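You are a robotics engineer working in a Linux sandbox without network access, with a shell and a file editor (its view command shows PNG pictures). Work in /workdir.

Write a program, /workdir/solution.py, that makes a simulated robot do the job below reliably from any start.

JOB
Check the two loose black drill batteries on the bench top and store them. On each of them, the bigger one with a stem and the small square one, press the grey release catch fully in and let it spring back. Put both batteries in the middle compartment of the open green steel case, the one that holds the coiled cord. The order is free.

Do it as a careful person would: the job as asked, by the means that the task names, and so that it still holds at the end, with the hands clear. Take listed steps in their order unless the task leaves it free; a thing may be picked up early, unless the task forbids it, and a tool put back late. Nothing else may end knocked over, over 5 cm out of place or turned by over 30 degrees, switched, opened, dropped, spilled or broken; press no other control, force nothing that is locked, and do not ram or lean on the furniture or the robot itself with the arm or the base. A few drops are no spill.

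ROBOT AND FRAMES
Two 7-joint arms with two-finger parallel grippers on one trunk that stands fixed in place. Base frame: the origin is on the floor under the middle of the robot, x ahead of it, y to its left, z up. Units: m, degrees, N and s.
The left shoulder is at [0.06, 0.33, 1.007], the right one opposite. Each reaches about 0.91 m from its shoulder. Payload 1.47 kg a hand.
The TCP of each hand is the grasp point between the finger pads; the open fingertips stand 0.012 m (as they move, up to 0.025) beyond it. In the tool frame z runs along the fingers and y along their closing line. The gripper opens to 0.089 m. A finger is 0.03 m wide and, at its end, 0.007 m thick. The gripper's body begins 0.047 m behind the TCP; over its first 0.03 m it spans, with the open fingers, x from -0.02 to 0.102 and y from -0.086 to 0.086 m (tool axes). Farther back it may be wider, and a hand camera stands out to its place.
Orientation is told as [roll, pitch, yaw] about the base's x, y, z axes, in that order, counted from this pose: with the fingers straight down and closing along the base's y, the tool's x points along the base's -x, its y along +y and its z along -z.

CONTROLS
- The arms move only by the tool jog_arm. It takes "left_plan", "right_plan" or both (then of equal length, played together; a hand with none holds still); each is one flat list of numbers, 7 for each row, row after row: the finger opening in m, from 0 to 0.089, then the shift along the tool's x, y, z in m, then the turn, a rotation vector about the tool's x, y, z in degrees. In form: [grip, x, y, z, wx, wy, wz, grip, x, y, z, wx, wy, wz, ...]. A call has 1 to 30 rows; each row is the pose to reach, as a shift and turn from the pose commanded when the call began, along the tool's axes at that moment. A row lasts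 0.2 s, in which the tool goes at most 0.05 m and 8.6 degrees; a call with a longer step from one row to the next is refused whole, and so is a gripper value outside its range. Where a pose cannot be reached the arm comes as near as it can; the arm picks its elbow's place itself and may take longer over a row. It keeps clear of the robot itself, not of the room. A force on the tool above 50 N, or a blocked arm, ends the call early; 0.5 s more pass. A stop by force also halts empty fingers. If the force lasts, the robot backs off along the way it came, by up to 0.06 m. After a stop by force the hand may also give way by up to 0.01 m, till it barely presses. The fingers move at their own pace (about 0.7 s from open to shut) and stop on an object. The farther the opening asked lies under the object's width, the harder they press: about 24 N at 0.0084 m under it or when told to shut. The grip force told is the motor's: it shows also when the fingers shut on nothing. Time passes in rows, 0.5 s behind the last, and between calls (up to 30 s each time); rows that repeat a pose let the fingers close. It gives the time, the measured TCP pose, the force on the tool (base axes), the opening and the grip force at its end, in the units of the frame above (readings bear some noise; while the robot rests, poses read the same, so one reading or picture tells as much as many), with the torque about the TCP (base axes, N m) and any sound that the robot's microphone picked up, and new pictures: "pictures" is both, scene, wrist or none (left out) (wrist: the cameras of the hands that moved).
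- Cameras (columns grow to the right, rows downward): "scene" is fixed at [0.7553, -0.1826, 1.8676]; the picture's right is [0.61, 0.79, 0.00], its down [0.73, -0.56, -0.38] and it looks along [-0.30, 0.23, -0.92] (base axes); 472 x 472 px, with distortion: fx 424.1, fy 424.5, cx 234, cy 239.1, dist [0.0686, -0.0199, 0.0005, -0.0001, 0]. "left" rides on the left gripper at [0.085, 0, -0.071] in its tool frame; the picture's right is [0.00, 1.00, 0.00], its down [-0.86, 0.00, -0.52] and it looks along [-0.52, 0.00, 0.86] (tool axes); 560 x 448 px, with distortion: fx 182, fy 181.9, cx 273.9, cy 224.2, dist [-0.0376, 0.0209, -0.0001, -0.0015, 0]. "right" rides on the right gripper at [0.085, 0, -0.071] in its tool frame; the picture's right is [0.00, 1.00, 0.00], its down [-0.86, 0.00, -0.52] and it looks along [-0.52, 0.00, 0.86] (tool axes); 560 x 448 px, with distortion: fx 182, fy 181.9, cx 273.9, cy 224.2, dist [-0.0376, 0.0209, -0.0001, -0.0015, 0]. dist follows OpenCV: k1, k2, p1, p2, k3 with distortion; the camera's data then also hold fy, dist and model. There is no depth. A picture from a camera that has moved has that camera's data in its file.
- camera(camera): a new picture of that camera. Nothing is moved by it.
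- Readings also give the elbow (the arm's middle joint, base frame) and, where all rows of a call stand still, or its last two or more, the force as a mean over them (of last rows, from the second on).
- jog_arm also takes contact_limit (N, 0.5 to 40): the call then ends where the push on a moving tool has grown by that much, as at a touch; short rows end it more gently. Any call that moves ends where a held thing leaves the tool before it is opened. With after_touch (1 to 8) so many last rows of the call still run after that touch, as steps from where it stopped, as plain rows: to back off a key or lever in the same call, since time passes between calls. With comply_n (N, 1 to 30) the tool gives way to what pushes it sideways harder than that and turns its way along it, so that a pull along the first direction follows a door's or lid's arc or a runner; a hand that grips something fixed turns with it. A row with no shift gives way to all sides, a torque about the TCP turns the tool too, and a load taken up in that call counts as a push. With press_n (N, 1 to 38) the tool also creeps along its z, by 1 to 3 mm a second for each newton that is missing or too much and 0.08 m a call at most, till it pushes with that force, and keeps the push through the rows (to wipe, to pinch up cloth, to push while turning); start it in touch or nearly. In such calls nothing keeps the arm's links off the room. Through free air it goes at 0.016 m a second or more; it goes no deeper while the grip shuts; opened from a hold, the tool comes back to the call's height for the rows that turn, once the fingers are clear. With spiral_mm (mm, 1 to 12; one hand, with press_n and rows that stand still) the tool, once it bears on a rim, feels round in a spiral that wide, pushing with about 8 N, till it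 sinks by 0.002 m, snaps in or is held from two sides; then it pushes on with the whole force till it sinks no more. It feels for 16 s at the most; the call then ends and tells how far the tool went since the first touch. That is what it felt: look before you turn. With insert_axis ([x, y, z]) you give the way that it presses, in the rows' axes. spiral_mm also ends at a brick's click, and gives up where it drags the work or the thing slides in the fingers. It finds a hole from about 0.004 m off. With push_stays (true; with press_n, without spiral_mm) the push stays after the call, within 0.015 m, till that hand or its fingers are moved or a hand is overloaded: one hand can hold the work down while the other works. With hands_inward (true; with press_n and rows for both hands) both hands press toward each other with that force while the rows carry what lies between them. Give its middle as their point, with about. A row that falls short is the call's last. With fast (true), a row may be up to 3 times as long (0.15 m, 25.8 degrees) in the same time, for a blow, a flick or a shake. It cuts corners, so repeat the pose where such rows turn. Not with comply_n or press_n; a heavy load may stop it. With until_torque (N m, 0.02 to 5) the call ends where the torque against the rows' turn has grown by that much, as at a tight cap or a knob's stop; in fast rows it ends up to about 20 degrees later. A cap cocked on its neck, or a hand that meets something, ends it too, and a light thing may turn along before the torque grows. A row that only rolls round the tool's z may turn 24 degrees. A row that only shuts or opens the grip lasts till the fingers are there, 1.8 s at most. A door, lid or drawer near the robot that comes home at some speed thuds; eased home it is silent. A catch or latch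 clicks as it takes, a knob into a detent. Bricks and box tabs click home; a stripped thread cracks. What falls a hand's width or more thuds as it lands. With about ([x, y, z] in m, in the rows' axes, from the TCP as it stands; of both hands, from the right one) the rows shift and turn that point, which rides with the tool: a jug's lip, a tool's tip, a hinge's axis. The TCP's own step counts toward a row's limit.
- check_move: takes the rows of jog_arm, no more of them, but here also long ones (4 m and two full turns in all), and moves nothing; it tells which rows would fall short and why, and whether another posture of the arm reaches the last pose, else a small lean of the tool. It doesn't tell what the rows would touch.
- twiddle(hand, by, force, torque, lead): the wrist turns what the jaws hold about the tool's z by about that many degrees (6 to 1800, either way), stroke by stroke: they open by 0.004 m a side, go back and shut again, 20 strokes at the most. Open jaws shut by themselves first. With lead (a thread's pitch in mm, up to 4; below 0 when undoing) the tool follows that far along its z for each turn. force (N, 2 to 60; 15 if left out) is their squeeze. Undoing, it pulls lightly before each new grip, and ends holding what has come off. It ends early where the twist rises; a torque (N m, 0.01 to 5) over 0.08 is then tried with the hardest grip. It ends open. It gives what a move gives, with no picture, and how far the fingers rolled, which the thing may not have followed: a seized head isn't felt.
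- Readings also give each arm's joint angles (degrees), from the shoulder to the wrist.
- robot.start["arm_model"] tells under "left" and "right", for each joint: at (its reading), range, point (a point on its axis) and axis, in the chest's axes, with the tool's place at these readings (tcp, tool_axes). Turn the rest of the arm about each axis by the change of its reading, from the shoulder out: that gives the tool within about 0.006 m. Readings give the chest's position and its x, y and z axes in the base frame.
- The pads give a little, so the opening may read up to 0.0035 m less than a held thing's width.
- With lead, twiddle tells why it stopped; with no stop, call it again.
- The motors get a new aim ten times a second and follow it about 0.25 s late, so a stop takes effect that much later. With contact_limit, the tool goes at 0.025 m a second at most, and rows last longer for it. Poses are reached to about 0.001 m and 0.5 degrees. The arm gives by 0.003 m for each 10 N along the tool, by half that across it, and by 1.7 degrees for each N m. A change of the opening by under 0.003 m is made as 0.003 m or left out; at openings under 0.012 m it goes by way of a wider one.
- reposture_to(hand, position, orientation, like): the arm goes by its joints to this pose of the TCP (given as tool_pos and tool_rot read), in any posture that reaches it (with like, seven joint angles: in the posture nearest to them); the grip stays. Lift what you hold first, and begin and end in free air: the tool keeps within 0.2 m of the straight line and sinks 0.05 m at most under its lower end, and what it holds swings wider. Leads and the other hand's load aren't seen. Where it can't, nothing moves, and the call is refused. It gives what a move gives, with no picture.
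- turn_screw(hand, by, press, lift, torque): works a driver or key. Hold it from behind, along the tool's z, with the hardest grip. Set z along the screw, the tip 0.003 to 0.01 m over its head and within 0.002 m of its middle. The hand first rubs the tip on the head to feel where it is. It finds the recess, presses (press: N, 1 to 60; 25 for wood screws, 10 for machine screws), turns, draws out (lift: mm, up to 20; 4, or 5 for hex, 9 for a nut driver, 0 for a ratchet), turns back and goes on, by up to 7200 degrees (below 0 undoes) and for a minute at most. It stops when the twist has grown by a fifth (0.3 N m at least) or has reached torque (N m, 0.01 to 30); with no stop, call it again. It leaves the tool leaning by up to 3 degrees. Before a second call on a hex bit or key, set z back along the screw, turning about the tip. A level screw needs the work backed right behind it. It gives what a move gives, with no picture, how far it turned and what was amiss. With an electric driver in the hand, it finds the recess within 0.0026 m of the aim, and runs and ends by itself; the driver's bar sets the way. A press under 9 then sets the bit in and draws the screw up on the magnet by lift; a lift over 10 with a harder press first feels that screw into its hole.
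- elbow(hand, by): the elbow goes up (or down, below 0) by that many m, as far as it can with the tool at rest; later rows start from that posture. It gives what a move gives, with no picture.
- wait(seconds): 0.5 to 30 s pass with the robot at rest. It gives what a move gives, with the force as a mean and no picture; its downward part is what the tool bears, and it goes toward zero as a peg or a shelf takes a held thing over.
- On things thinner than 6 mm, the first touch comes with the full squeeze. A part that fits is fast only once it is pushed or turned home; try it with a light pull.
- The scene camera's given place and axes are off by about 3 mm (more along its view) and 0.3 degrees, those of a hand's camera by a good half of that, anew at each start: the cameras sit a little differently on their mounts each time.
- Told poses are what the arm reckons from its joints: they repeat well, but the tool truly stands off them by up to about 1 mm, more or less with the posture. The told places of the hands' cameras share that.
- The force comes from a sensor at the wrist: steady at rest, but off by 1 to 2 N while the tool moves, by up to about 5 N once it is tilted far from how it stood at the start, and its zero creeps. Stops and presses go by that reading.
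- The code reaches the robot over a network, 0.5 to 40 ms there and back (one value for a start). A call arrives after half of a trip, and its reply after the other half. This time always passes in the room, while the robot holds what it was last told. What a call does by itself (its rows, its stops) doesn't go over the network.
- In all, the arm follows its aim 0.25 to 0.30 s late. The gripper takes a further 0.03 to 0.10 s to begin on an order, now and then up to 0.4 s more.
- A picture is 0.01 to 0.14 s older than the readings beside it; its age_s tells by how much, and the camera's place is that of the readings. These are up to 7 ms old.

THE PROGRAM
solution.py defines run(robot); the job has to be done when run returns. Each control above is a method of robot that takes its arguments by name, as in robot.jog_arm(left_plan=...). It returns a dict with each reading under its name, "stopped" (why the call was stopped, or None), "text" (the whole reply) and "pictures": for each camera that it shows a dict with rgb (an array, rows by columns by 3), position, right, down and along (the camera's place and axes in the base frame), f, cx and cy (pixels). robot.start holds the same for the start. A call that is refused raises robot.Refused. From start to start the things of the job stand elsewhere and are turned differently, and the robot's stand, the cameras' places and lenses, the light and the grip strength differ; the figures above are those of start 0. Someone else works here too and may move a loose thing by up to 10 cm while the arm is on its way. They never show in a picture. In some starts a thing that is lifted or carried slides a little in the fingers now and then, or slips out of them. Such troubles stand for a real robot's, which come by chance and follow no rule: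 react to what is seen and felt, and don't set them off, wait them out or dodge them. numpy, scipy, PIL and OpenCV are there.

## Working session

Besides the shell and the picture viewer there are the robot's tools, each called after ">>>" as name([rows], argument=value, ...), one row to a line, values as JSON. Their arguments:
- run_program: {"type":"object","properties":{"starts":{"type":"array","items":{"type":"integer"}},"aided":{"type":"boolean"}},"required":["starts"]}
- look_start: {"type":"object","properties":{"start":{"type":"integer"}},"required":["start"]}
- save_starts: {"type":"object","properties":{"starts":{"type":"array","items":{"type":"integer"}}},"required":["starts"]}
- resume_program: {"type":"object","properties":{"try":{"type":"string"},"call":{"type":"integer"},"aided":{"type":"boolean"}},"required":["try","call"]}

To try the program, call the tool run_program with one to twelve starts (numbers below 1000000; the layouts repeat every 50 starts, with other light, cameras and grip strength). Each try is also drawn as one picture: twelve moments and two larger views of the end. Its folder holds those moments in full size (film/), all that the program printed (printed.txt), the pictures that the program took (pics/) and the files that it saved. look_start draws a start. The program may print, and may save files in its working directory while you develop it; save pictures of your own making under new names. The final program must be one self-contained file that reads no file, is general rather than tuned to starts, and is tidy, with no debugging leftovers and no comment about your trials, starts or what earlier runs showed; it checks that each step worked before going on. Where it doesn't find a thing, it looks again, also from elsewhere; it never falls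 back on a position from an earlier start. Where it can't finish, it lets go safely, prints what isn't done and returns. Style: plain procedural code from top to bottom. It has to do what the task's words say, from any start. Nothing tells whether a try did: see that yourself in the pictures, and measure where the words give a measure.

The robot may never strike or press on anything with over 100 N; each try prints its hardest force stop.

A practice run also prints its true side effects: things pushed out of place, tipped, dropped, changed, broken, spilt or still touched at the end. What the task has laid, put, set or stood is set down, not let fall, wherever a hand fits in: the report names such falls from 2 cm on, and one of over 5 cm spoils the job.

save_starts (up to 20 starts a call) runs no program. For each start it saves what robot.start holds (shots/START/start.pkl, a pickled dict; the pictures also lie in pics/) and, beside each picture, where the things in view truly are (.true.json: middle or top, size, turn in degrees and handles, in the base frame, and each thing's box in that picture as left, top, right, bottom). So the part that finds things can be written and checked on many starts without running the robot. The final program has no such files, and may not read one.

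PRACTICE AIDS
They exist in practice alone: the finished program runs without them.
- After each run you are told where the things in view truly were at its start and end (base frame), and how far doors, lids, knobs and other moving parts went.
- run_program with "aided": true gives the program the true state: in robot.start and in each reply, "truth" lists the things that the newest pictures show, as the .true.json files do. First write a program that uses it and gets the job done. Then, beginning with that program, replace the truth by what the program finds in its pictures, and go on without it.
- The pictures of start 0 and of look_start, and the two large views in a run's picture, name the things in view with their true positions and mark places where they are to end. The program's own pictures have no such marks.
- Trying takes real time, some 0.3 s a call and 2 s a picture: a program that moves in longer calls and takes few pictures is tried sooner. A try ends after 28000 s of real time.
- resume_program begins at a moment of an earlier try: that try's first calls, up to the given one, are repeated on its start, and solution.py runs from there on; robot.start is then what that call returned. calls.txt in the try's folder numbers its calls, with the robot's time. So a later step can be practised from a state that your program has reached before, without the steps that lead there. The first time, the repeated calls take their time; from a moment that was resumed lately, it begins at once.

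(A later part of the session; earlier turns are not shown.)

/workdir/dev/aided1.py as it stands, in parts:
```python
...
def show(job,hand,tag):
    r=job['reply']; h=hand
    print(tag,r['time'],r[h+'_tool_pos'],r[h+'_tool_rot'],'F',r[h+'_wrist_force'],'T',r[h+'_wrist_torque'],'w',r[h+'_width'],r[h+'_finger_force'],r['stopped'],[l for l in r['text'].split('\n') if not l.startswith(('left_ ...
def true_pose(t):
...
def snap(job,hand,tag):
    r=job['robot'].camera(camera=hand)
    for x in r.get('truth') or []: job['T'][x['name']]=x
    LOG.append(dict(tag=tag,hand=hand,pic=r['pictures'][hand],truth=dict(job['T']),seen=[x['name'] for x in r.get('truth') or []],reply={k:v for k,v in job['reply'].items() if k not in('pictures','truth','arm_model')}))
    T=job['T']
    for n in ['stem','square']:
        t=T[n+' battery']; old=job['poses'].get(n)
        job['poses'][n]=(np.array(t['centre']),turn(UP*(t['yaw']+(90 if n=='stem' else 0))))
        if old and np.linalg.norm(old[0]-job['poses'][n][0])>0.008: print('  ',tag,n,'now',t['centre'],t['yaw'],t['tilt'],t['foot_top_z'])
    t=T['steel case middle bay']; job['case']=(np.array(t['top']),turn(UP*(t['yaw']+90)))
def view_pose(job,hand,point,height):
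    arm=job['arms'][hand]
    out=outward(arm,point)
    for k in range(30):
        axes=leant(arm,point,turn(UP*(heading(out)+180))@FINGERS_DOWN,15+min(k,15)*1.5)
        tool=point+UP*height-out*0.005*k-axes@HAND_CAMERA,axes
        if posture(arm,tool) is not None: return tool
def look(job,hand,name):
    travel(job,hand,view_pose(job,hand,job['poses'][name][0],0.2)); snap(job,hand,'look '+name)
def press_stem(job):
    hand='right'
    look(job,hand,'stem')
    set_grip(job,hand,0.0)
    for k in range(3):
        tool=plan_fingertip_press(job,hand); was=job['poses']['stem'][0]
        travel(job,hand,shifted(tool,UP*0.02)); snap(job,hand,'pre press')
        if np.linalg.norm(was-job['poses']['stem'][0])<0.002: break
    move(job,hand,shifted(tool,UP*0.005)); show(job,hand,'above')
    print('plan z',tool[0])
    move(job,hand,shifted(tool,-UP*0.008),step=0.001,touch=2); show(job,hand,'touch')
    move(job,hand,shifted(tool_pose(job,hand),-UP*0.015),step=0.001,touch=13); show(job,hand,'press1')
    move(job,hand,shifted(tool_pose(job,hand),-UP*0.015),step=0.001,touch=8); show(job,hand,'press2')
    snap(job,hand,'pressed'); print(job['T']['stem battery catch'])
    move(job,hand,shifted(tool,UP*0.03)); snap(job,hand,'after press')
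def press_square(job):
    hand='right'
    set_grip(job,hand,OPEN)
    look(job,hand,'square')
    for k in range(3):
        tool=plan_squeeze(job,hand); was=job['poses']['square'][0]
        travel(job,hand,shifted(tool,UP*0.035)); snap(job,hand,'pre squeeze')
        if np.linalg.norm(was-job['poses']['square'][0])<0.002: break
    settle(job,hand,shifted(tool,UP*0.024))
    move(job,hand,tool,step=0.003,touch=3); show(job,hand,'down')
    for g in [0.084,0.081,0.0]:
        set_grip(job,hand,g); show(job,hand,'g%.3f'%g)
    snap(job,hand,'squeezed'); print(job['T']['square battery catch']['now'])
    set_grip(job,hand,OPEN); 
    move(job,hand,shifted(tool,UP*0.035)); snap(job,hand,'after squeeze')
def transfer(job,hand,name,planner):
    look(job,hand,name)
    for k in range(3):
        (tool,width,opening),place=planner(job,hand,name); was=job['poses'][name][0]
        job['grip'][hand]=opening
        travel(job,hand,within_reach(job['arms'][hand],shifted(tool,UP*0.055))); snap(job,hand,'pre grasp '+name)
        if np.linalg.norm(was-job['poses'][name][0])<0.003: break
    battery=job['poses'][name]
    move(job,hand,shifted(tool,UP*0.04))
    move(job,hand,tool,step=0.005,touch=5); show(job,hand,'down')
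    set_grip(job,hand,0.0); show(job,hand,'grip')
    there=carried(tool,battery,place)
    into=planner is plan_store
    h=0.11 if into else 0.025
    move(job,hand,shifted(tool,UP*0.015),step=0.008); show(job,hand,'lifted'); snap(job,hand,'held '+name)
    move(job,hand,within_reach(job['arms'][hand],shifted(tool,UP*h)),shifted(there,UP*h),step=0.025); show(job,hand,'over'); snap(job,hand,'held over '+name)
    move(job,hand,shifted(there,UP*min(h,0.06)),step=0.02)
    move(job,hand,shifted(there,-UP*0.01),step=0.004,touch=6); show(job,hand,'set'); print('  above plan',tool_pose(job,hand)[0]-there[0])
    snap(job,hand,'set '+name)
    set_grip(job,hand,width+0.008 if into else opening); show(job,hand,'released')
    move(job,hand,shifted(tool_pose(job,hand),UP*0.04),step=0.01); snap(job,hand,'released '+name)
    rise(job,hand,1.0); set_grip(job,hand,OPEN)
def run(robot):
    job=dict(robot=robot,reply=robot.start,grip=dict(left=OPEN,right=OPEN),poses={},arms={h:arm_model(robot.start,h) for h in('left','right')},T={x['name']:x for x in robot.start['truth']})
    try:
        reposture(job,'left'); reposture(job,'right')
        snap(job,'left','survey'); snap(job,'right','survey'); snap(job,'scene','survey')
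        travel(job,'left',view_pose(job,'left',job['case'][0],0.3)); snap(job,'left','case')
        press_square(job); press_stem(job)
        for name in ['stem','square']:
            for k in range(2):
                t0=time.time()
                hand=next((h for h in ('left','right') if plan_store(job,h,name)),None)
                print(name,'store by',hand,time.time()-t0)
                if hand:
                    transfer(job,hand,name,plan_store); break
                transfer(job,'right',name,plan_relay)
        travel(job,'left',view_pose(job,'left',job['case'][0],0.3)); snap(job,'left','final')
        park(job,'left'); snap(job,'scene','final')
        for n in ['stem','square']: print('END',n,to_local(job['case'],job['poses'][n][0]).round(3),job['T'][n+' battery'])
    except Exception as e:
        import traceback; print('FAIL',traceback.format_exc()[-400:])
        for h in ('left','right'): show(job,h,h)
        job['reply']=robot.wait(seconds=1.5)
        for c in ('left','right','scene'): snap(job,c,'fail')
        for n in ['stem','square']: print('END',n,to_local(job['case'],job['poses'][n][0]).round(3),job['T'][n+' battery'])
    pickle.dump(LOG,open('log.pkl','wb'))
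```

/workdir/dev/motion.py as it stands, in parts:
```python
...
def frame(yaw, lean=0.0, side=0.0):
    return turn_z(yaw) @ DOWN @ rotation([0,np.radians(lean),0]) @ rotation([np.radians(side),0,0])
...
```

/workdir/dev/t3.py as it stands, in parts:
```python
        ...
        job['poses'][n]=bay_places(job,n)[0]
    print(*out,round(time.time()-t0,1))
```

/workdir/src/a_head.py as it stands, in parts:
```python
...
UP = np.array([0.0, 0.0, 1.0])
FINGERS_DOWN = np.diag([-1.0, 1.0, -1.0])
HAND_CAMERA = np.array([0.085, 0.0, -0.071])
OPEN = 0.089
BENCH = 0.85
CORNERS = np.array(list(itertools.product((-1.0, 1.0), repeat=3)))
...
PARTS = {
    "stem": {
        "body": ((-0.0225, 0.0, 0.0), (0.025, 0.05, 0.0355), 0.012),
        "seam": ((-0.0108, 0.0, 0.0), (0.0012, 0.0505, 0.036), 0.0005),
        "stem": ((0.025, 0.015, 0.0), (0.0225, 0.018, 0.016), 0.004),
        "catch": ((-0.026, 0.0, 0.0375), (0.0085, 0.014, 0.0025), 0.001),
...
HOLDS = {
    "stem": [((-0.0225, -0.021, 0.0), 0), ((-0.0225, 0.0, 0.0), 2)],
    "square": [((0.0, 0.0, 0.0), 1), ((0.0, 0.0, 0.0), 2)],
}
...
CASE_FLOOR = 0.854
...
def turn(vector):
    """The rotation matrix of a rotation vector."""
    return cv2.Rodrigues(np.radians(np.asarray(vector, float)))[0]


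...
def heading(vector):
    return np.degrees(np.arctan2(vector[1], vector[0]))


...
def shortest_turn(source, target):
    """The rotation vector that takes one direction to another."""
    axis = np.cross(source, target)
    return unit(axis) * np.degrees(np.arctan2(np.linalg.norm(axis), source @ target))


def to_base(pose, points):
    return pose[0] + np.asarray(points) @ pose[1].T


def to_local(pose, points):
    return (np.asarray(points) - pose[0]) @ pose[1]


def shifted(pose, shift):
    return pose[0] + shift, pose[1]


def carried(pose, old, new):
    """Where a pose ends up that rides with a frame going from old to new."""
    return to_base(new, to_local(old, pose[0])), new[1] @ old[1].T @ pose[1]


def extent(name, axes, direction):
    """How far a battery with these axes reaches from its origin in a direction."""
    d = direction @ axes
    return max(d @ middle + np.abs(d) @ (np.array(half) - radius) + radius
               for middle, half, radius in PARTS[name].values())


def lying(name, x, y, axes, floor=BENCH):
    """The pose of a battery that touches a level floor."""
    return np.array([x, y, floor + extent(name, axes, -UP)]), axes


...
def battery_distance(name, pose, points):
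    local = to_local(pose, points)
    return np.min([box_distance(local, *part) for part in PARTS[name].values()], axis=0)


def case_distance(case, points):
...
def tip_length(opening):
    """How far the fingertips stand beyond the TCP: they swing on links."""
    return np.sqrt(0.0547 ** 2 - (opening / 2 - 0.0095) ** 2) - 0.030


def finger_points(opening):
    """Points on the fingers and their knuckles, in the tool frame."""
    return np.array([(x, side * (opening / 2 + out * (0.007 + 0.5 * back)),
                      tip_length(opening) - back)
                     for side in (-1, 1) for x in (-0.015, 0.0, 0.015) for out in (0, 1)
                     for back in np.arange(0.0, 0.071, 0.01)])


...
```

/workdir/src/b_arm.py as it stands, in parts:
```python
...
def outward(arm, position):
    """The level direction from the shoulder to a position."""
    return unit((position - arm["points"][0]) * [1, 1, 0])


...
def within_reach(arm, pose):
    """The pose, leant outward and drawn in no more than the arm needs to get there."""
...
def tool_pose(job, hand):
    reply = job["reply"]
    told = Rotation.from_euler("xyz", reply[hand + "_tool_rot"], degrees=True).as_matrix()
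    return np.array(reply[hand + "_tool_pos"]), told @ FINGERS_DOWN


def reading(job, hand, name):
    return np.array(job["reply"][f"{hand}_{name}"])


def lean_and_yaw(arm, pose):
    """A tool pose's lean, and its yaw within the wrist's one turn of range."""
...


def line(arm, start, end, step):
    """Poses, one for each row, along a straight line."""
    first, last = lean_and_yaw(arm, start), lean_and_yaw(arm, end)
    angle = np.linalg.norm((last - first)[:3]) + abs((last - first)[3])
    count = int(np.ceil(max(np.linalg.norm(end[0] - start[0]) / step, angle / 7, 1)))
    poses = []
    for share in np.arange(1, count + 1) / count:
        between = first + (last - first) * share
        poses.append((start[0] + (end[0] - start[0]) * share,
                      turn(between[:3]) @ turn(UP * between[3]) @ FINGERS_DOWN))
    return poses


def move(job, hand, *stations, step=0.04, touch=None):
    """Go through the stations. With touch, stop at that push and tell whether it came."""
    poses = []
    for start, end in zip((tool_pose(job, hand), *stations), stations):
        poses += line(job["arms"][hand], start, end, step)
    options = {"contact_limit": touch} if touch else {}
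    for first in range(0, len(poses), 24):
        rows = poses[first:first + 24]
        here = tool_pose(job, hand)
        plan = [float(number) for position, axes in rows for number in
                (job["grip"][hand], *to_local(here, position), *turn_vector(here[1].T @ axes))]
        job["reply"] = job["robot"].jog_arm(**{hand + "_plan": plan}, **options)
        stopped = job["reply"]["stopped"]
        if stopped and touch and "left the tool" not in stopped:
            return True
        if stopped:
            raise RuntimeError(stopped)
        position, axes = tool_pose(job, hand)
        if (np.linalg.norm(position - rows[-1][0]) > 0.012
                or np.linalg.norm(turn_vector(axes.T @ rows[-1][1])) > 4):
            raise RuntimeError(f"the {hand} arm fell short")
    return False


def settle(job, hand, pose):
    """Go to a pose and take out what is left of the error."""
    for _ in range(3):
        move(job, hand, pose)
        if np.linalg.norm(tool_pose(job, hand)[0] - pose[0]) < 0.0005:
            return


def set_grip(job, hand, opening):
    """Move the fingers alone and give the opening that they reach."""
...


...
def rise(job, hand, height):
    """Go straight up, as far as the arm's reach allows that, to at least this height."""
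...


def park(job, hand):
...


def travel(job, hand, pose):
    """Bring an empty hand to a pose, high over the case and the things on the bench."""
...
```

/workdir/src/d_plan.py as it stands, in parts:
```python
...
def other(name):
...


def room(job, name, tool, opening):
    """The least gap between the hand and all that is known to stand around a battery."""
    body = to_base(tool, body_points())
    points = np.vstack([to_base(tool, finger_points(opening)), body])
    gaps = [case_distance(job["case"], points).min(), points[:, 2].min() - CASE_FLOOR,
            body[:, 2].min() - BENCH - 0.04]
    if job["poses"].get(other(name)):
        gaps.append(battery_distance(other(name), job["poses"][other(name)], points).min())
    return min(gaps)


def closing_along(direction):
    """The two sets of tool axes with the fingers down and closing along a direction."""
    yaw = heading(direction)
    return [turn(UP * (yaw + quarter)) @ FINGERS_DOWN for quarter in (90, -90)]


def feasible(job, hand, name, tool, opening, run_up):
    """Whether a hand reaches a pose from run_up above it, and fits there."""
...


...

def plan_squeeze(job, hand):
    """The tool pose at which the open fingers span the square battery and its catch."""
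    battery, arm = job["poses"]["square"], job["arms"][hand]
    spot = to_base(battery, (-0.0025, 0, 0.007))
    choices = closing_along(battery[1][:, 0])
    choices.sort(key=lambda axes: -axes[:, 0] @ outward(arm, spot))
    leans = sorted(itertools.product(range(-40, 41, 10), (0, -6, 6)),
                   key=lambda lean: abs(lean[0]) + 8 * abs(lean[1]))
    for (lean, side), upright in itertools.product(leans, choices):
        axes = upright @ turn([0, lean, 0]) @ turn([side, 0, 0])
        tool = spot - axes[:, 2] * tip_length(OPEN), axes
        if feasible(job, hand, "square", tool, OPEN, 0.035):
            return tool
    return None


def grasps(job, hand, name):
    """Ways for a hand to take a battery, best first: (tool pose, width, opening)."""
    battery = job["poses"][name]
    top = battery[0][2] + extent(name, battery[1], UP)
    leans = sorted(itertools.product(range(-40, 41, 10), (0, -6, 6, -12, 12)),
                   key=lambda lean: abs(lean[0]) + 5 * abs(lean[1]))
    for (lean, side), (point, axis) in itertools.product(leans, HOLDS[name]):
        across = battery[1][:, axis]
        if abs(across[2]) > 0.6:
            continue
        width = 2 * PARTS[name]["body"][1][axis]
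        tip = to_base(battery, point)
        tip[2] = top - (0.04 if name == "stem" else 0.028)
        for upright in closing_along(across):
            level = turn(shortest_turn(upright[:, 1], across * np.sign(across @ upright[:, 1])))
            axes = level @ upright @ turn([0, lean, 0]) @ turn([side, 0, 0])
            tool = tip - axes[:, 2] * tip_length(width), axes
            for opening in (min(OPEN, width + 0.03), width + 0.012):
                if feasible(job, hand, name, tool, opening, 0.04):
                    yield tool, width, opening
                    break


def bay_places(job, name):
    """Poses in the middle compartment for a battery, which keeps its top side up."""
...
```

View /workdir/pics/b.png

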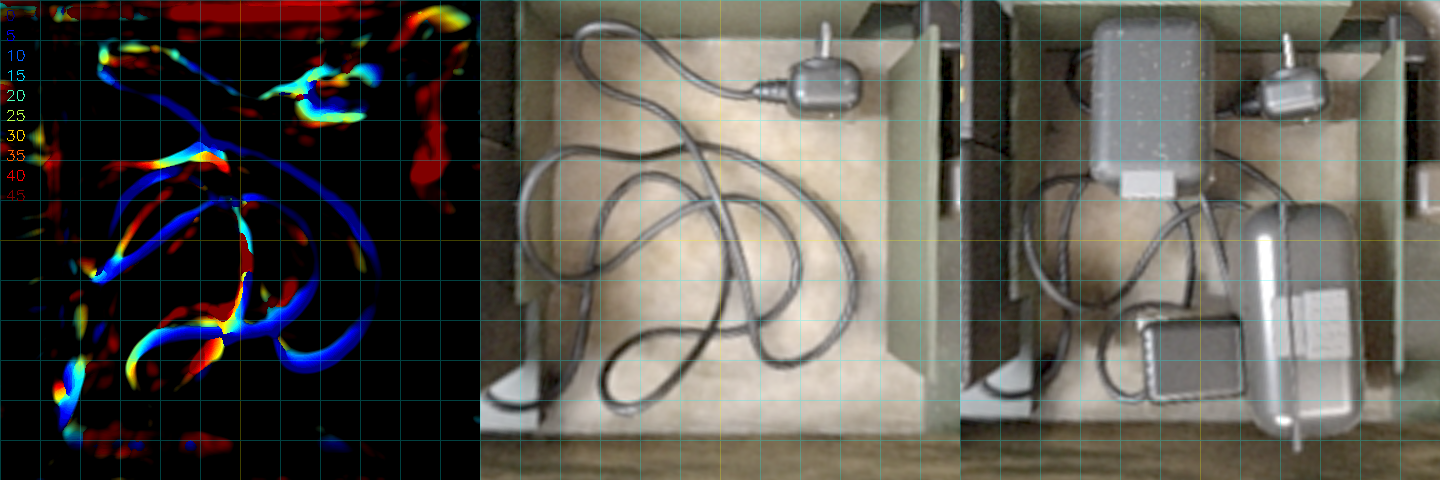

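```bash
cd /workdir; python3 - <<'E'
import re
s=open('src/d_plan.py').read()
a=s.index('def plan_squeeze')
s=s[:a]+'''def plan_squeeze(job, hand):
    """The tool pose at which the open fingers span the square battery and its catch."""
    battery, arm = job["poses"]["square"], job["arms"][hand]
    spot = to_base(battery, (-0.0025, 0, 0.007))
    choices = closing_along(battery[1][:, 0])
    choices.sort(key=lambda axes: -axes[:, 0] @ outward(arm, spot))
    for lean, upright in itertools.product(sorted(range(-30, 31, 10), key=abs), choices):
        axes = upright @ turn([0, lean, 0])
        tool = spot - axes[:, 2] * tip_length(OPEN), axes
        if feasible(job, hand, "square", tool, OPEN, 0.035):
            return tool
    return None


def grasps(job, hand, name, lean, side):
    """Ways to take a battery with the hand leant so far: (tool pose, width, opening)."""
    battery = job["poses"][name]
    top = battery[0][2] + extent(name, battery[1], UP)
    for point, axis in HOLDS[name]:
        across = battery[1][:, axis]
        if abs(across[2]) > 0.6:
            continue
        width = 2 * PARTS[name]["body"][1][axis]
        tip = to_base(battery, point)
        tip[2] = top - (0.04 if name == "stem" else 0.028)
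        choices = closing_along(across)
        choices.sort(key=lambda axes: -axes[:, 0] @ outward(job["arms"][hand], tip))
        for upright in choices:
            level = turn(shortest_turn(upright[:, 1], across * np.sign(across @ upright[:, 1])))
            axes = level @ upright @ turn([0, lean, 0]) @ turn([side, 0, 0])
            tool = tip - axes[:, 2] * tip_length(width), axes
            for opening in (min(OPEN, width + 0.03), width + 0.012):
                if feasible(job, hand, name, tool, opening, 0.04):
                    yield tool, width, opening
                    break


def bay_places(job, name):
    """Poses in the middle compartment for a battery, off the plug's end of the cord."""
    case = job["case"]
    x, y, yaws = (-0.038, -0.0125, (90,)) if name == "stem" else (SQX, 0.036, (90, -90))
    x, y, _ = to_base(case, (x, y, 0))
    return [lying(name, x, y, case[1] @ turn(UP * yaw), CASE_FLOOR + 0.006) for yaw in yaws]


def bench_places(job, name):
    """Free poses on the bench beside the case, the nearest to the left arm first."""
    spots = sorted(itertools.product((-0.03, 0.0, 0.04), (-0.30, -0.33, -0.37, -0.41)),
                   key=lambda spot: spot[0] - spot[1])
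    neighbour = job["poses"].get(other(name))
    for x, y in spots:
        spot = to_base(job["case"], (x, y, 0))
        if neighbour is None or np.linalg.norm((neighbour[0] - spot)[:2]) > 0.12:
            for yaw in (90, 45, 0, -45, 135, -90):
                yield lying(name, spot[0], spot[1], turn(UP * yaw))


def plan_store(job, hands, name, leans):
    """A hand, a grasp and a place in the compartment that this hand can both reach."""
    for lean, hand in itertools.product(leans, hands):
        for tool, width, opening in grasps(job, hand, name, *lean):
            for place in bay_places(job, name):
                there = carried(tool, job["poses"][name], place)
                if feasible(job, hand, name, there, width + 0.006, 0.1):
                    return {"hand": hand, "tool": tool, "width": width, "opening": opening,
                            "place": place, "into_case": True}
    return None


def plan_relay(job, hands, name, leans):
    """A hand, a grasp and a place on the bench from which a battery can be stored."""
    places = (place for place in bench_places(job, name)
              if plan_store({**job, "poses": {**job["poses"], name: place}},
                            HANDS, name, leans_up_to(10, 0)))
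    places = list(itertools.islice(places, 6))
    for lean, hand in itertools.product(leans, hands):
        for tool, width, opening in grasps(job, hand, name, *lean):
            for place in places:
                there = carried(tool, job["poses"][name], place)
                if feasible(job, hand, name, there, opening, 0.04):
                    return {"hand": hand, "tool": tool, "width": width, "opening": opening,
                            "place": place, "into_case": False}
    return None


def leans_up_to(lean, side):
    """Leans about the closing line and across it, the least first."""
    leans = itertools.product(range(-lean, lean + 1, 10), range(-side, side + 1, 6))
    return sorted(leans, key=lambda pair: abs(pair[0]) + 5 * abs(pair[1]))


def plan_carry(job, hands, name, strained):
    """The next carry of a battery: into the case if it can be, else nearer to it."""
    leans = leans_up_to(40, 18) if strained else leans_up_to(20, 0)
    return plan_store(job, hands, name, leans) or plan_relay(job, hands, name, leans)


def outline(name):
    """The corners of a battery's parts, in its own frame."""
    return np.vstack([middle + CORNERS * half for middle, half, _ in PARTS[name].values()])


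def carry_path(job, hand, name, held, there):
    """Tool poses from here to above there, as low as the things below allow."""
    arm, here = job["arms"][hand], tool_pose(job, hand)
    stations = [here, there]
    start, end = to_local(job["case"], [here[0], there[0]])
    if start[1] < -0.33 and end[1] > -0.2:
        share = (-0.3 - start[1]) / (end[1] - start[1])
        position, axes = line(arm, here, there, 0.01)[-1]
        beside = to_base(job["case"], (max(end[0], -0.02), -0.3, start[2]))
        stations.insert(1, (beside, between(arm, here, there, max(share, 0.7))[1]))
    poses = [here] + [pose for first, last in zip(stations, stations[1:])
                      for pose in line(arm, first, last, 0.025)]
    load = np.vstack([to_base(held, surface_points(name)), finger_points(job["width"])])
    heights = []
    for position, axes in poses:
        points = to_base((position, axes), load)
        rise_by = BENCH + 0.035 - points[:, 2].min()
        while gap_to_things(job, name, points + UP * rise_by) < 0.015 and rise_by < 0.2:
            rise_by += 0.005
        heights.append(position[2] + max(rise_by, 0.0))
    heights = [max(heights[max(0, i - 1):i + 2]) for i in range(len(heights))]
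    return [within_reach(arm, (np.r_[position[:2], height], axes))
            for (position, axes), height in zip(poses, heights)]


'''
s=s.replace('''def room(job, name, tool, opening):''','''def gap_to_things(job, name, points):
    """The least gap from points to the case and to the battery that isn't named."""
    gaps = [case_distance(job["case"], points).min()]
    if job["poses"].get(other(name)):
        gaps.append(battery_distance(other(name), job["poses"][other(name)], points).min())
    return min(gaps)


def room(job, name, tool, opening):''')
a=s.index('    gaps = [case_distance(job["case"], points).min(), points'); b=s.index('def closing_along')
s=s[:a]+'''    return min(gap_to_things(job, name, points), points[:, 2].min() - CASE_FLOOR,
               body[:, 2].min() - BENCH - 0.04)


'''+s[b:]
s=s.replace("        position, axes = line(arm, here, there, 0.01)[-1]\n","")
a=s.index('def outline(name)'); b=s.index('def carry_path')
s=s[:a]+'''def surface_points(name):
    """Points on the corners, edges and faces of a battery's parts, in its own frame."""
    grid = np.array(list(itertools.product((-1, -0.5, 0, 0.5, 1), repeat=3)))
    grid = grid[np.abs(grid).max(1) == 1]
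    return np.vstack([middle + grid * half for part, (middle, half, _) in PARTS[name].items()
                      if part in ("body", "stem")])


'''+s[b:]
open('src/d_plan.py','w').write(s)
s=open('src/b_arm.py').read()
a=s.index('def line(arm'); b=s.index('def move(job')
s=s[:a]+'''def between(arm, start, end, share):
    first, last = lean_and_yaw(arm, start), lean_and_yaw(arm, end)
    angles = first + (last - first) * share
    return (start[0] + (end[0] - start[0]) * share,
            turn(angles[:3]) @ turn(UP * angles[3]) @ FINGERS_DOWN)


def line(arm, start, end, step):
    """Poses, one for each row, along a straight line."""
    change = lean_and_yaw(arm, end) - lean_and_yaw(arm, start)
    angle = np.linalg.norm(change[:3]) + abs(change[3])
    count = int(np.ceil(max(np.linalg.norm(end[0] - start[0]) / step, angle / 7.5, 1)))
    return [between(arm, start, end, (row + 1) / count) for row in range(count)]


'''+s[b:]
s=s.replace('''def settle(job''','''def nudge(job, hand, shift):
    """Shift the commanded pose, which differs from the measured one under load."""
    row = [job["grip"][hand], *(shift @ tool_pose(job, hand)[1]).tolist(), 0, 0, 0]
    job["reply"] = job["robot"].jog_arm(**{hand + "_plan": row * 3})


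def settle(job''')
open('src/b_arm.py','w').write(s)
s=open('src/a_head.py').read()
s=s.replace('OPEN = 0.089\n','HANDS = ("right", "left")\nOPEN = 0.089\n')
open('src/a_head.py','w').write(s)

s=open('dev/aided1.py').read()
s=s.replace("LOG=[]\n","LOG=[]\nSQX=0.028\nOUT=open('log.txt','w')\nsay=print\ndef print(*a): say(*a,file=OUT,flush=True)\n")
s=s.replace("r['stopped'],[l","(r['stopped'] or '')[:75],[l")
s=s.replace("if old and np","if old and not tag.startswith(('held','set')) and np")
a=s.index("    move(job,hand,shifted(tool_pose(job,hand),-UP*0.015),step=0.001,touch=13)"); b=s.index("def press_square")
s=s[:a]+'''    n=0
    while reading(job,hand,'wrist_force')[2]<19 and n<8:
        nudge(job,hand,-UP*0.003); n+=1; show(job,hand,'press')
    snap(job,hand,'pressed'); print(job['T']['stem battery catch']['now'])
    nudge(job,hand,UP*(0.003*n+0.004)); show(job,hand,'up')
    move(job,hand,shifted(tool,-UP*0.008),step=0.001,touch=2); show(job,hand,'touch')
    move(job,hand,shifted(tool,UP*0.03)); snap(job,hand,'after press')
'''+s[b:]
s=s.replace("for g in [0.084,0.081,0.0]:","for g in [0.0]:").replace("    set_grip(job,hand,OPEN); \n","    set_grip(job,hand,0.0845); show(job,hand,'half'); print(job['robot'].camera(camera=hand) and 0)\n    set_grip(job,hand,OPEN)\n")
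a=s.index("def transfer"); b=s.index("def run")
s=s[:a]+'''def transfer(job,name,plan):
    hand=plan['hand']
    look(job,hand,name)
    for k in range(3):
        plan=plan_carry(job,[hand],name,False) or plan_carry(job,[hand],name,True); was=job['poses'][name][0]
        tool,width,opening,place=[plan[k] for k in('tool','width','opening','place')]
        job['grip'][hand]=opening
        travel(job,hand,within_reach(job['arms'][hand],shifted(tool,UP*0.055))); snap(job,hand,'pre grasp '+name)
        if np.linalg.norm(was-job['poses'][name][0])<0.003: break
    battery=job['poses'][name]
    move(job,hand,shifted(tool,UP*0.04))
    move(job,hand,tool,step=0.005,touch=5); show(job,hand,'down')
    job['width']=set_grip(job,hand,0.0); show(job,hand,'grip')
    there=carried(tool,battery,place)
    held=carried(battery,tool,(np.zeros(3),np.eye(3)))
    move(job,hand,shifted(tool,UP*0.015),step=0.008); show(job,hand,'lifted'); snap(job,hand,'held '+name)
    path=carry_path(job,hand,name,held,there)
    move(job,hand,*path,step=0.035); show(job,hand,'over'); snap(job,hand,'held over '+name)
    h=tool_pose(job,hand)[0][2]-there[0][2]
    if h>0.05: move(job,hand,shifted(there,UP*h),shifted(there,UP*0.04),step=0.02)
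    move(job,hand,shifted(there,-UP*0.012),step=0.004,touch=8); show(job,hand,'set'); print('  above plan',(tool_pose(job,hand)[0]-there[0]).round(4))
    for k in range(4):
        if reading(job,hand,'wrist_force')[2]>1: break
        nudge(job,hand,-UP*0.003); show(job,hand,'seat')
    snap(job,hand,'set '+name)
    set_grip(job,hand,width+0.008 if plan['into_case'] else opening); show(job,hand,'released')
    move(job,hand,shifted(tool_pose(job,hand),UP*0.04),step=0.01); snap(job,hand,'released '+name)
    rise(job,hand,1.0); set_grip(job,hand,OPEN)
    return plan['into_case']
def summary(job):
    T=job['T']
    for n in ['stem','square']:
        t=T[n+' battery']; say(n,to_local(job['case'],job['poses'][n][0]).round(3),t['yaw'],t['tilt'],t['foot_top_z'],end='; ')
    t=T.get('box charger plug')
    if t: say('plug',t['yaw'],t['tilt'],t['foot_top_z'])
'''+s[b:]
a=s.index("        for name in ['stem','square']:\n            for k"); b=s.index("        travel(job,'left',view_pose(job,'left',job['case'][0],0.3)); snap(job,'left','final')")
s=s[:a]+'''        todo=['stem','square']
        for k in range(5):
            if not todo: break
            name,plan=next((n,p) for st in (False,True) for n in todo for p in [plan_carry(job,HANDS,n,st)] if p)
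            say(name,plan['hand'],plan['into_case'],end=' | ')
            if transfer(job,name,plan): todo.remove(name)
'''+s[b:]
s=re.sub(r"for n in \['stem','square'\]: print\('END'.*","summary(job)",s)
s=s.replace("import traceback; print('FAIL',traceback.format_exc()[-400:])","import traceback; print('FAIL',traceback.format_exc()[-900:]); say('FAIL',str(e)[:70],job['reply']['time'],[to_local(job['case'],tool_pose(job,h)[0]).round(3) for h in HANDS])")
s=s.replace("for c in ('left','right','scene'): snap(job,c,'fail')","for c in ('left','right','scene'): snap(job,c,'fail')\n        for h in HANDS: job['grip'][h]=OPEN; park(job,h)\n        for c in ('left','right','scene'): snap(job,c,'fail2')")
open('dev/aided1.py','w').write(s)
s=open('dev/t3.py').read()
a=s.index("    for n in ['stem','square']:\n        for h"); b=s.index("    print(*out")
s=s[:a]+'''    todo=['stem','square']
    for k in range(5):
        if not todo: break
        name,plan=next((n,p) for st in (False,True) for n in todo for p in [plan_carry(job,HANDS,n,st)] if p)
        out+=['|',name,plan['hand'],f(plan['hand'],plan['tool']),'' if plan['into_case'] else (to_local(job['case'],plan['place'][0])[:2].round(2).tolist(),round(heading(plan['place'][1][:,0])))]
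        job['poses'][name]=plan['place']
        if plan['into_case']: todo.remove(name)
'''+s[b:].replace('print(','say(')
open('dev/t3.py','w').write(s)
E
cat src/a_head.py src/b_arm.py src/d_plan.py dev/aided1.py > solution.py; python3 dev/t3.py | cut -d'|' -f1- | sed -e 's/press.*sq ([0-9, ]*)//'
```

```text
0 [0.617 0.305]  | stem right (20, 90) ([-0.03, -0.3], 45) | stem left (0, 135)  | square right (0, 189) ([-0.03, -0.3], 45) | square left (0, 225)  0.4
1 [0.467 0.155]  | stem right (0, 270)  | square right (10, 239)  0.1
2 [0.617 0.205]  | square left (0, 162)  | stem right (10, 90) ([-0.03, -0.3], 90) | stem left (10, 180)  0.8
3 [0.467 0.105] press (0, 270) sq None | stem right (0, 270)  | square right (0, 103)  0.0
4 [0.567 0.255]  | stem right (0, 270) ([-0.03, -0.3], 45) | stem left (0, 135)  | square left (0, 206)  0.2
5 [0.517 0.205]  | stem right (10, 270)  | square left (10, 157)  0.1
6 [0.617 0.305]  | stem right (20, 90) ([-0.03, -0.3], 45) | stem left (0, 135)  | square right (0, 261) ([-0.03, -0.3], 45) | square left (0, 225)  0.4
7 [0.467 0.155]  | stem right (0, 270)  | square right (10, 108)  0.1
8 [0.517 0.155]  | stem right (0, 270)  | square left (0, 149)  0.0
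9 [0.467 0.155]  | stem right (0, 270)  | square right (10, 106)  0.1
10 [0.467 0.155]  | stem right (0, 270)  | square right (10, 187)  0.1
11 [0.467 0.105]  | stem right (0, 270)  | square right (0, 130)  0.0
12 [0.467 0.205]  | stem right (0, 270)  | square right (20, 127)  0.1
13 [0.467 0.255]  | stem right (10, 270)  | square right (0, 228) ([-0.03, -0.3], 90) | square left (0, 90)  0.2
14 [0.467 0.205]  | stem right (0, 270)  | square left (6, 12)  0.2
15 [0.467 0.105]  | stem right (0, 270)  | square right (0, 206)  0.0
16 [0.517 0.155]  | stem right (0, 270)  | square left (10, 84)  0.1
17 [0.517 0.155]  | stem right (0, 270)  | square right (20, 177)  0.1
18 [0.467 0.155]  | stem right (0, 270)  | square left (0, 111)  0.0
19 [0.517 0.155]  | stem right (0, 270)  | square left (0, 47)  0.0
20 [0.617 0.205]  | square left (10, 175)  | stem right (10, 90) ([-0.03, -0.3], 90) | stem left (10, 180)  0.6
21 [0.617 0.205]  | square left (0, 110)  | stem right (10, 90) ([-0.03, -0.3], 90) | stem left (10, 180)  0.8
22 [0.467 0.205]  | stem right (0, 270)  | square left (10, 163)  0.1
23 [0.617 0.205]  | square right (0, 256) ([-0.03, -0.3], 45) | square left (0, 225)  | stem right (10, 90) ([-0.03, -0.3], 90) | stem left (10, 180)  1.3
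24 [0.567 0.255]  | stem right (0, 270) ([-0.03, -0.3], 45) | stem left (0, 135)  | square left (20, 91)  0.3
25 [0.567 0.255]  | stem right (0, 270) ([-0.03, -0.3], 45) | stem left (0, 135)  | square right (0, 233) ([-0.03, -0.3], 90) | square left (0, 90)  0.4
26 [0.517 0.155]  | stem right (0, 270)  | square right (20, 179)  0.1
27 [0.467 0.155]  | stem right (0, 270)  | square right (10, 267)  0.1
28 [0.467 0.155]  | stem right (0, 270)  | square left (0, 55)  0.0
29 [0.617 0.305]  | stem right (20, 90) ([-0.03, -0.3], 45) | stem left (0, 135)  | square left (10, 103)  0.3
30 [0.517 0.155]  | stem right (0, 270)  | square right (20, 221)  0.1
31 [0.467 0.155]  | stem right (0, 270)  | square right (10, 173)  0.0
32 [0.517 0.155]  | stem right (0, 270)  | square right (20, 210)  0.1
33 [0.517 0.205]  | stem right (10, 270)  | square right (0, 254) ([-0.03, -0.3], 90) | square left (0, 90)  0.2
34 [0.517 0.155]  | stem right (0, 270)  | square right (20, 200)  0.1
```

```bash
cd /workdir && ls -la . src dev runs && cat src/a_head.py
```

```text
.:
total 68
drwxr-xr-x  8 agent agent  4096 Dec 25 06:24 .
drwxr-xr-x 22 root  root   4096 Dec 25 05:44 ..
drwxr-xr-x  2 agent agent  4096 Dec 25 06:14 dev
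-rw-r--r--  1 agent agent     0 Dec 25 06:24 log.txt
drwxr-xr-x  2 agent agent  4096 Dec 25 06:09 pics
drwxr-xr-x  8 agent agent  4096 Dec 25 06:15 runs
drwxr-xr-x 37 agent agent  4096 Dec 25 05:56 shots
-rw-r--r--  1 agent agent 29458 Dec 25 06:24 solution.py
drwxr-xr-x  2 agent agent  4096 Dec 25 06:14 src
drwxr-xr-x  3 agent agent  4096 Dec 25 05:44 start0
-rw-r--r--  1 agent agent   874 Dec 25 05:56 tab.py

dev:
total 40
drwxr-xr-x 2 agent agent 4096 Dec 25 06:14 .
drwxr-xr-x 8 agent agent 4096 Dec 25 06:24 ..
-rw-r--r-- 1 agent agent 7050 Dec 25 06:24 aided1.py
-rw-r--r-- 1 agent agent 1306 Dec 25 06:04 cam.py
-rw-r--r-- 1 agent agent 1502 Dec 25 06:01 kin.py
-rw-r--r-- 1 agent agent 2787 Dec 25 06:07 motion.py
-rw-r--r-- 1 agent agent 1109 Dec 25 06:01 t1.py
-rw-r--r-- 1 agent agent 1416 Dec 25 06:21 t2.py
-rw-r--r-- 1 agent agent 1319 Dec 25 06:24 t3.py

runs:
total 32
drwxr-xr-x 8 agent agent 4096 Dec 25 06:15 .
drwxr-xr-x 8 agent agent 4096 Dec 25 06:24 ..
drwxr-xr-x 4 agent agent 4096 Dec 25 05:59 003_start10
drwxr-xr-x 4 agent agent 4096 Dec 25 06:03 004_start15
drwxr-xr-x 4 agent agent 4096 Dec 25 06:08 005_start7
drwxr-xr-x 4 agent agent 4096 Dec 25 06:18 006_start0
drwxr-xr-x 4 agent agent 4096 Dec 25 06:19 006_start15
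drwxr-xr-x 4 agent agent 4096 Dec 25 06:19 006_start4

src:
total 36
drwxr-xr-x 2 agent agent 4096 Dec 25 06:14 .
drwxr-xr-x 8 agent agent 4096 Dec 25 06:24 ..
-rw-r--r-- 1 agent agent 5871 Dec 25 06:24 a_head.py
-rw-r--r-- 1 agent agent 8018 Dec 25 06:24 b_arm.py
-rw-r--r-- 1 agent agent 8519 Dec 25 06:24 d_plan.py
"""Press the release catch of two drill batteries and store both in the steel case.

A pose is a pair (position, axes) in the base frame, with the axes as columns.
Lengths are in m, angles in degrees, forces in N.
"""
import itertools

import cv2
import numpy as np
from scipy.spatial.transform import Rotation

UP = np.array([0.0, 0.0, 1.0])
FINGERS_DOWN = np.diag([-1.0, 1.0, -1.0])
HAND_CAMERA = np.array([0.085, 0.0, -0.071])
HANDS = ("right", "left")
OPEN = 0.089
BENCH = 0.85
CORNERS = np.array(list(itertools.product((-1.0, 1.0), repeat=3)))

# A battery is a set of rounded boxes (middle, half size, edge radius) in its own
# frame, whose z points up while it lies ready for the press.
PARTS = {
    "stem": {
        "body": ((-0.0225, 0.0, 0.0), (0.025, 0.05, 0.0355), 0.012),
        "seam": ((-0.0108, 0.0, 0.0), (0.0012, 0.0505, 0.036), 0.0005),
        "stem": ((0.025, 0.015, 0.0), (0.0225, 0.018, 0.016), 0.004),
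        "catch": ((-0.026, 0.0, 0.0375), (0.0085, 0.014, 0.0025), 0.001),
    },
    "square": {
        "body": ((0.0, 0.0, 0.0), (0.04, 0.028, 0.023), 0.009),
        "catch": ((-0.039, 0.0, 0.018), (0.006, 0.0115, 0.006), 0.001),
    },
}
# Where a battery can be held: the point between the pads and the closing axis.
HOLDS = {
    "stem": [((-0.0225, -0.021, 0.0), 0), ((-0.0225, 0.0, 0.0), 2)],
    "square": [((0.0, 0.0, 0.0), 1), ((0.0, 0.0, 0.0), 2)],
}

# The case's frame has its origin on the floor of the middle compartment, x toward
# the lid. Its solid parts are boxes (low corner, high corner).
CASE_FLOOR = 0.854
CASE_RIM = 0.089
CASE_BOXES = [
    ((-0.106, -0.206, 0.0), (-0.098, 0.196, CASE_RIM)),  # front wall
    ((0.175, -0.206, 0.0), (0.184, 0.196, CASE_RIM)),  # back wall
    ((-0.106, -0.206, 0.0), (0.184, -0.198, CASE_RIM)),  # right wall
    ((-0.13, 0.188, 0.0), (0.184, 0.6, CASE_RIM)),  # left wall and the case beside it
    ((-0.056, -0.089, 0.0), (0.09, -0.085, 0.066)),  # right divider
    ((-0.03, 0.085, 0.0), (0.108, 0.089, 0.066)),  # left divider
    ((0.104, -0.065, 0.0), (0.108, 0.089, 0.066)),  # back divider
    ((-0.065, 0.091, 0.0), (0.107, 0.183, 0.082)),  # charger
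    ((0.007, -0.185, 0.0), (0.171, -0.095, 0.058)),  # drill's grip
    ((0.11, -0.185, 0.0), (0.171, 0.025, 0.058)),  # drill's motor and chuck
    ((0.061, -0.068, 0.0), (0.1, -0.032, 0.034)),  # plug
]
LID_HINGE = np.array([0.182, -0.005, CASE_RIM])
LID_LEAN = 31.0
LID_SIZE = (0.287, 0.4)
BAY_HALF = (0.095, 0.08)


# ---------------------------------------------------------------- geometry

def turn(vector):
    """The rotation matrix of a rotation vector."""
    return cv2.Rodrigues(np.radians(np.asarray(vector, float)))[0]


def turn_vector(axes):
    return Rotation.from_matrix(axes).as_rotvec(degrees=True)


def heading(vector):
    return np.degrees(np.arctan2(vector[1], vector[0]))


def unit(vector):
    return vector / max(np.linalg.norm(vector), 1e-12)


def shortest_turn(source, target):
    """The rotation vector that takes one direction to another."""
    axis = np.cross(source, target)
    return unit(axis) * np.degrees(np.arctan2(np.linalg.norm(axis), source @ target))


def to_base(pose, points):
    return pose[0] + np.asarray(points) @ pose[1].T


def to_local(pose, points):
    return (np.asarray(points) - pose[0]) @ pose[1]


def shifted(pose, shift):
    return pose[0] + shift, pose[1]


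def carried(pose, old, new):
    """Where a pose ends up that rides with a frame going from old to new."""
    return to_base(new, to_local(old, pose[0])), new[1] @ old[1].T @ pose[1]


def extent(name, axes, direction):
    """How far a battery with these axes reaches from its origin in a direction."""
    d = direction @ axes
    return max(d @ middle + np.abs(d) @ (np.array(half) - radius) + radius
               for middle, half, radius in PARTS[name].values())


def lying(name, x, y, axes, floor=BENCH):
    """The pose of a battery that touches a level floor."""
    return np.array([x, y, floor + extent(name, axes, -UP)]), axes


def box_distance(points, middle, half, radius=0.0):
    """Signed distances from points to a rounded box."""
    d = np.abs(points - middle) - (np.asarray(half) - radius)
    return np.linalg.norm(np.maximum(d, 0), axis=-1) + np.minimum(d.max(-1), 0) - radius


def battery_distance(name, pose, points):
    local = to_local(pose, points)
    return np.min([box_distance(local, *part) for part in PARTS[name].values()], axis=0)


def case_distance(case, points):
    local = to_local(case, points)
    distances = [box_distance(local, np.add(low, high) / 2, np.subtract(high, low) / 2)
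                 for low, high in CASE_BOXES]
    on_lid = to_local((LID_HINGE, turn([0, LID_LEAN, 0])), local)
    distances.append(box_distance(on_lid, (0, 0, LID_SIZE[0] / 2),
                                  (0.012, LID_SIZE[1] / 2, LID_SIZE[0] / 2)))
    return np.min(distances, axis=0)


def tip_length(opening):
    """How far the fingertips stand beyond the TCP: they swing on links."""
    return np.sqrt(0.0547 ** 2 - (opening / 2 - 0.0095) ** 2) - 0.030


def finger_points(opening):
    """Points on the fingers and their knuckles, in the tool frame."""
    return np.array([(x, side * (opening / 2 + out * (0.007 + 0.5 * back)),
                      tip_length(opening) - back)
                     for side in (-1, 1) for x in (-0.015, 0.0, 0.015) for out in (0, 1)
                     for back in np.arange(0.0, 0.071, 0.01)])


def body_points():
    """Points on the gripper's body, its camera and the wrist, in the tool frame."""
    body = itertools.product((-0.02, 0.02), (-0.04, 0.0, 0.04), (-0.047,))
    camera = itertools.product((0.06, 0.08, 0.102), (-0.025, 0.0, 0.025), (-0.05, -0.09))
    wrist = itertools.product((-0.06, 0.0, 0.06), (-0.06, 0.0, 0.06), (-0.1, -0.15, -0.2, -0.28))
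    return np.array([*body, *camera, *wrist])
```

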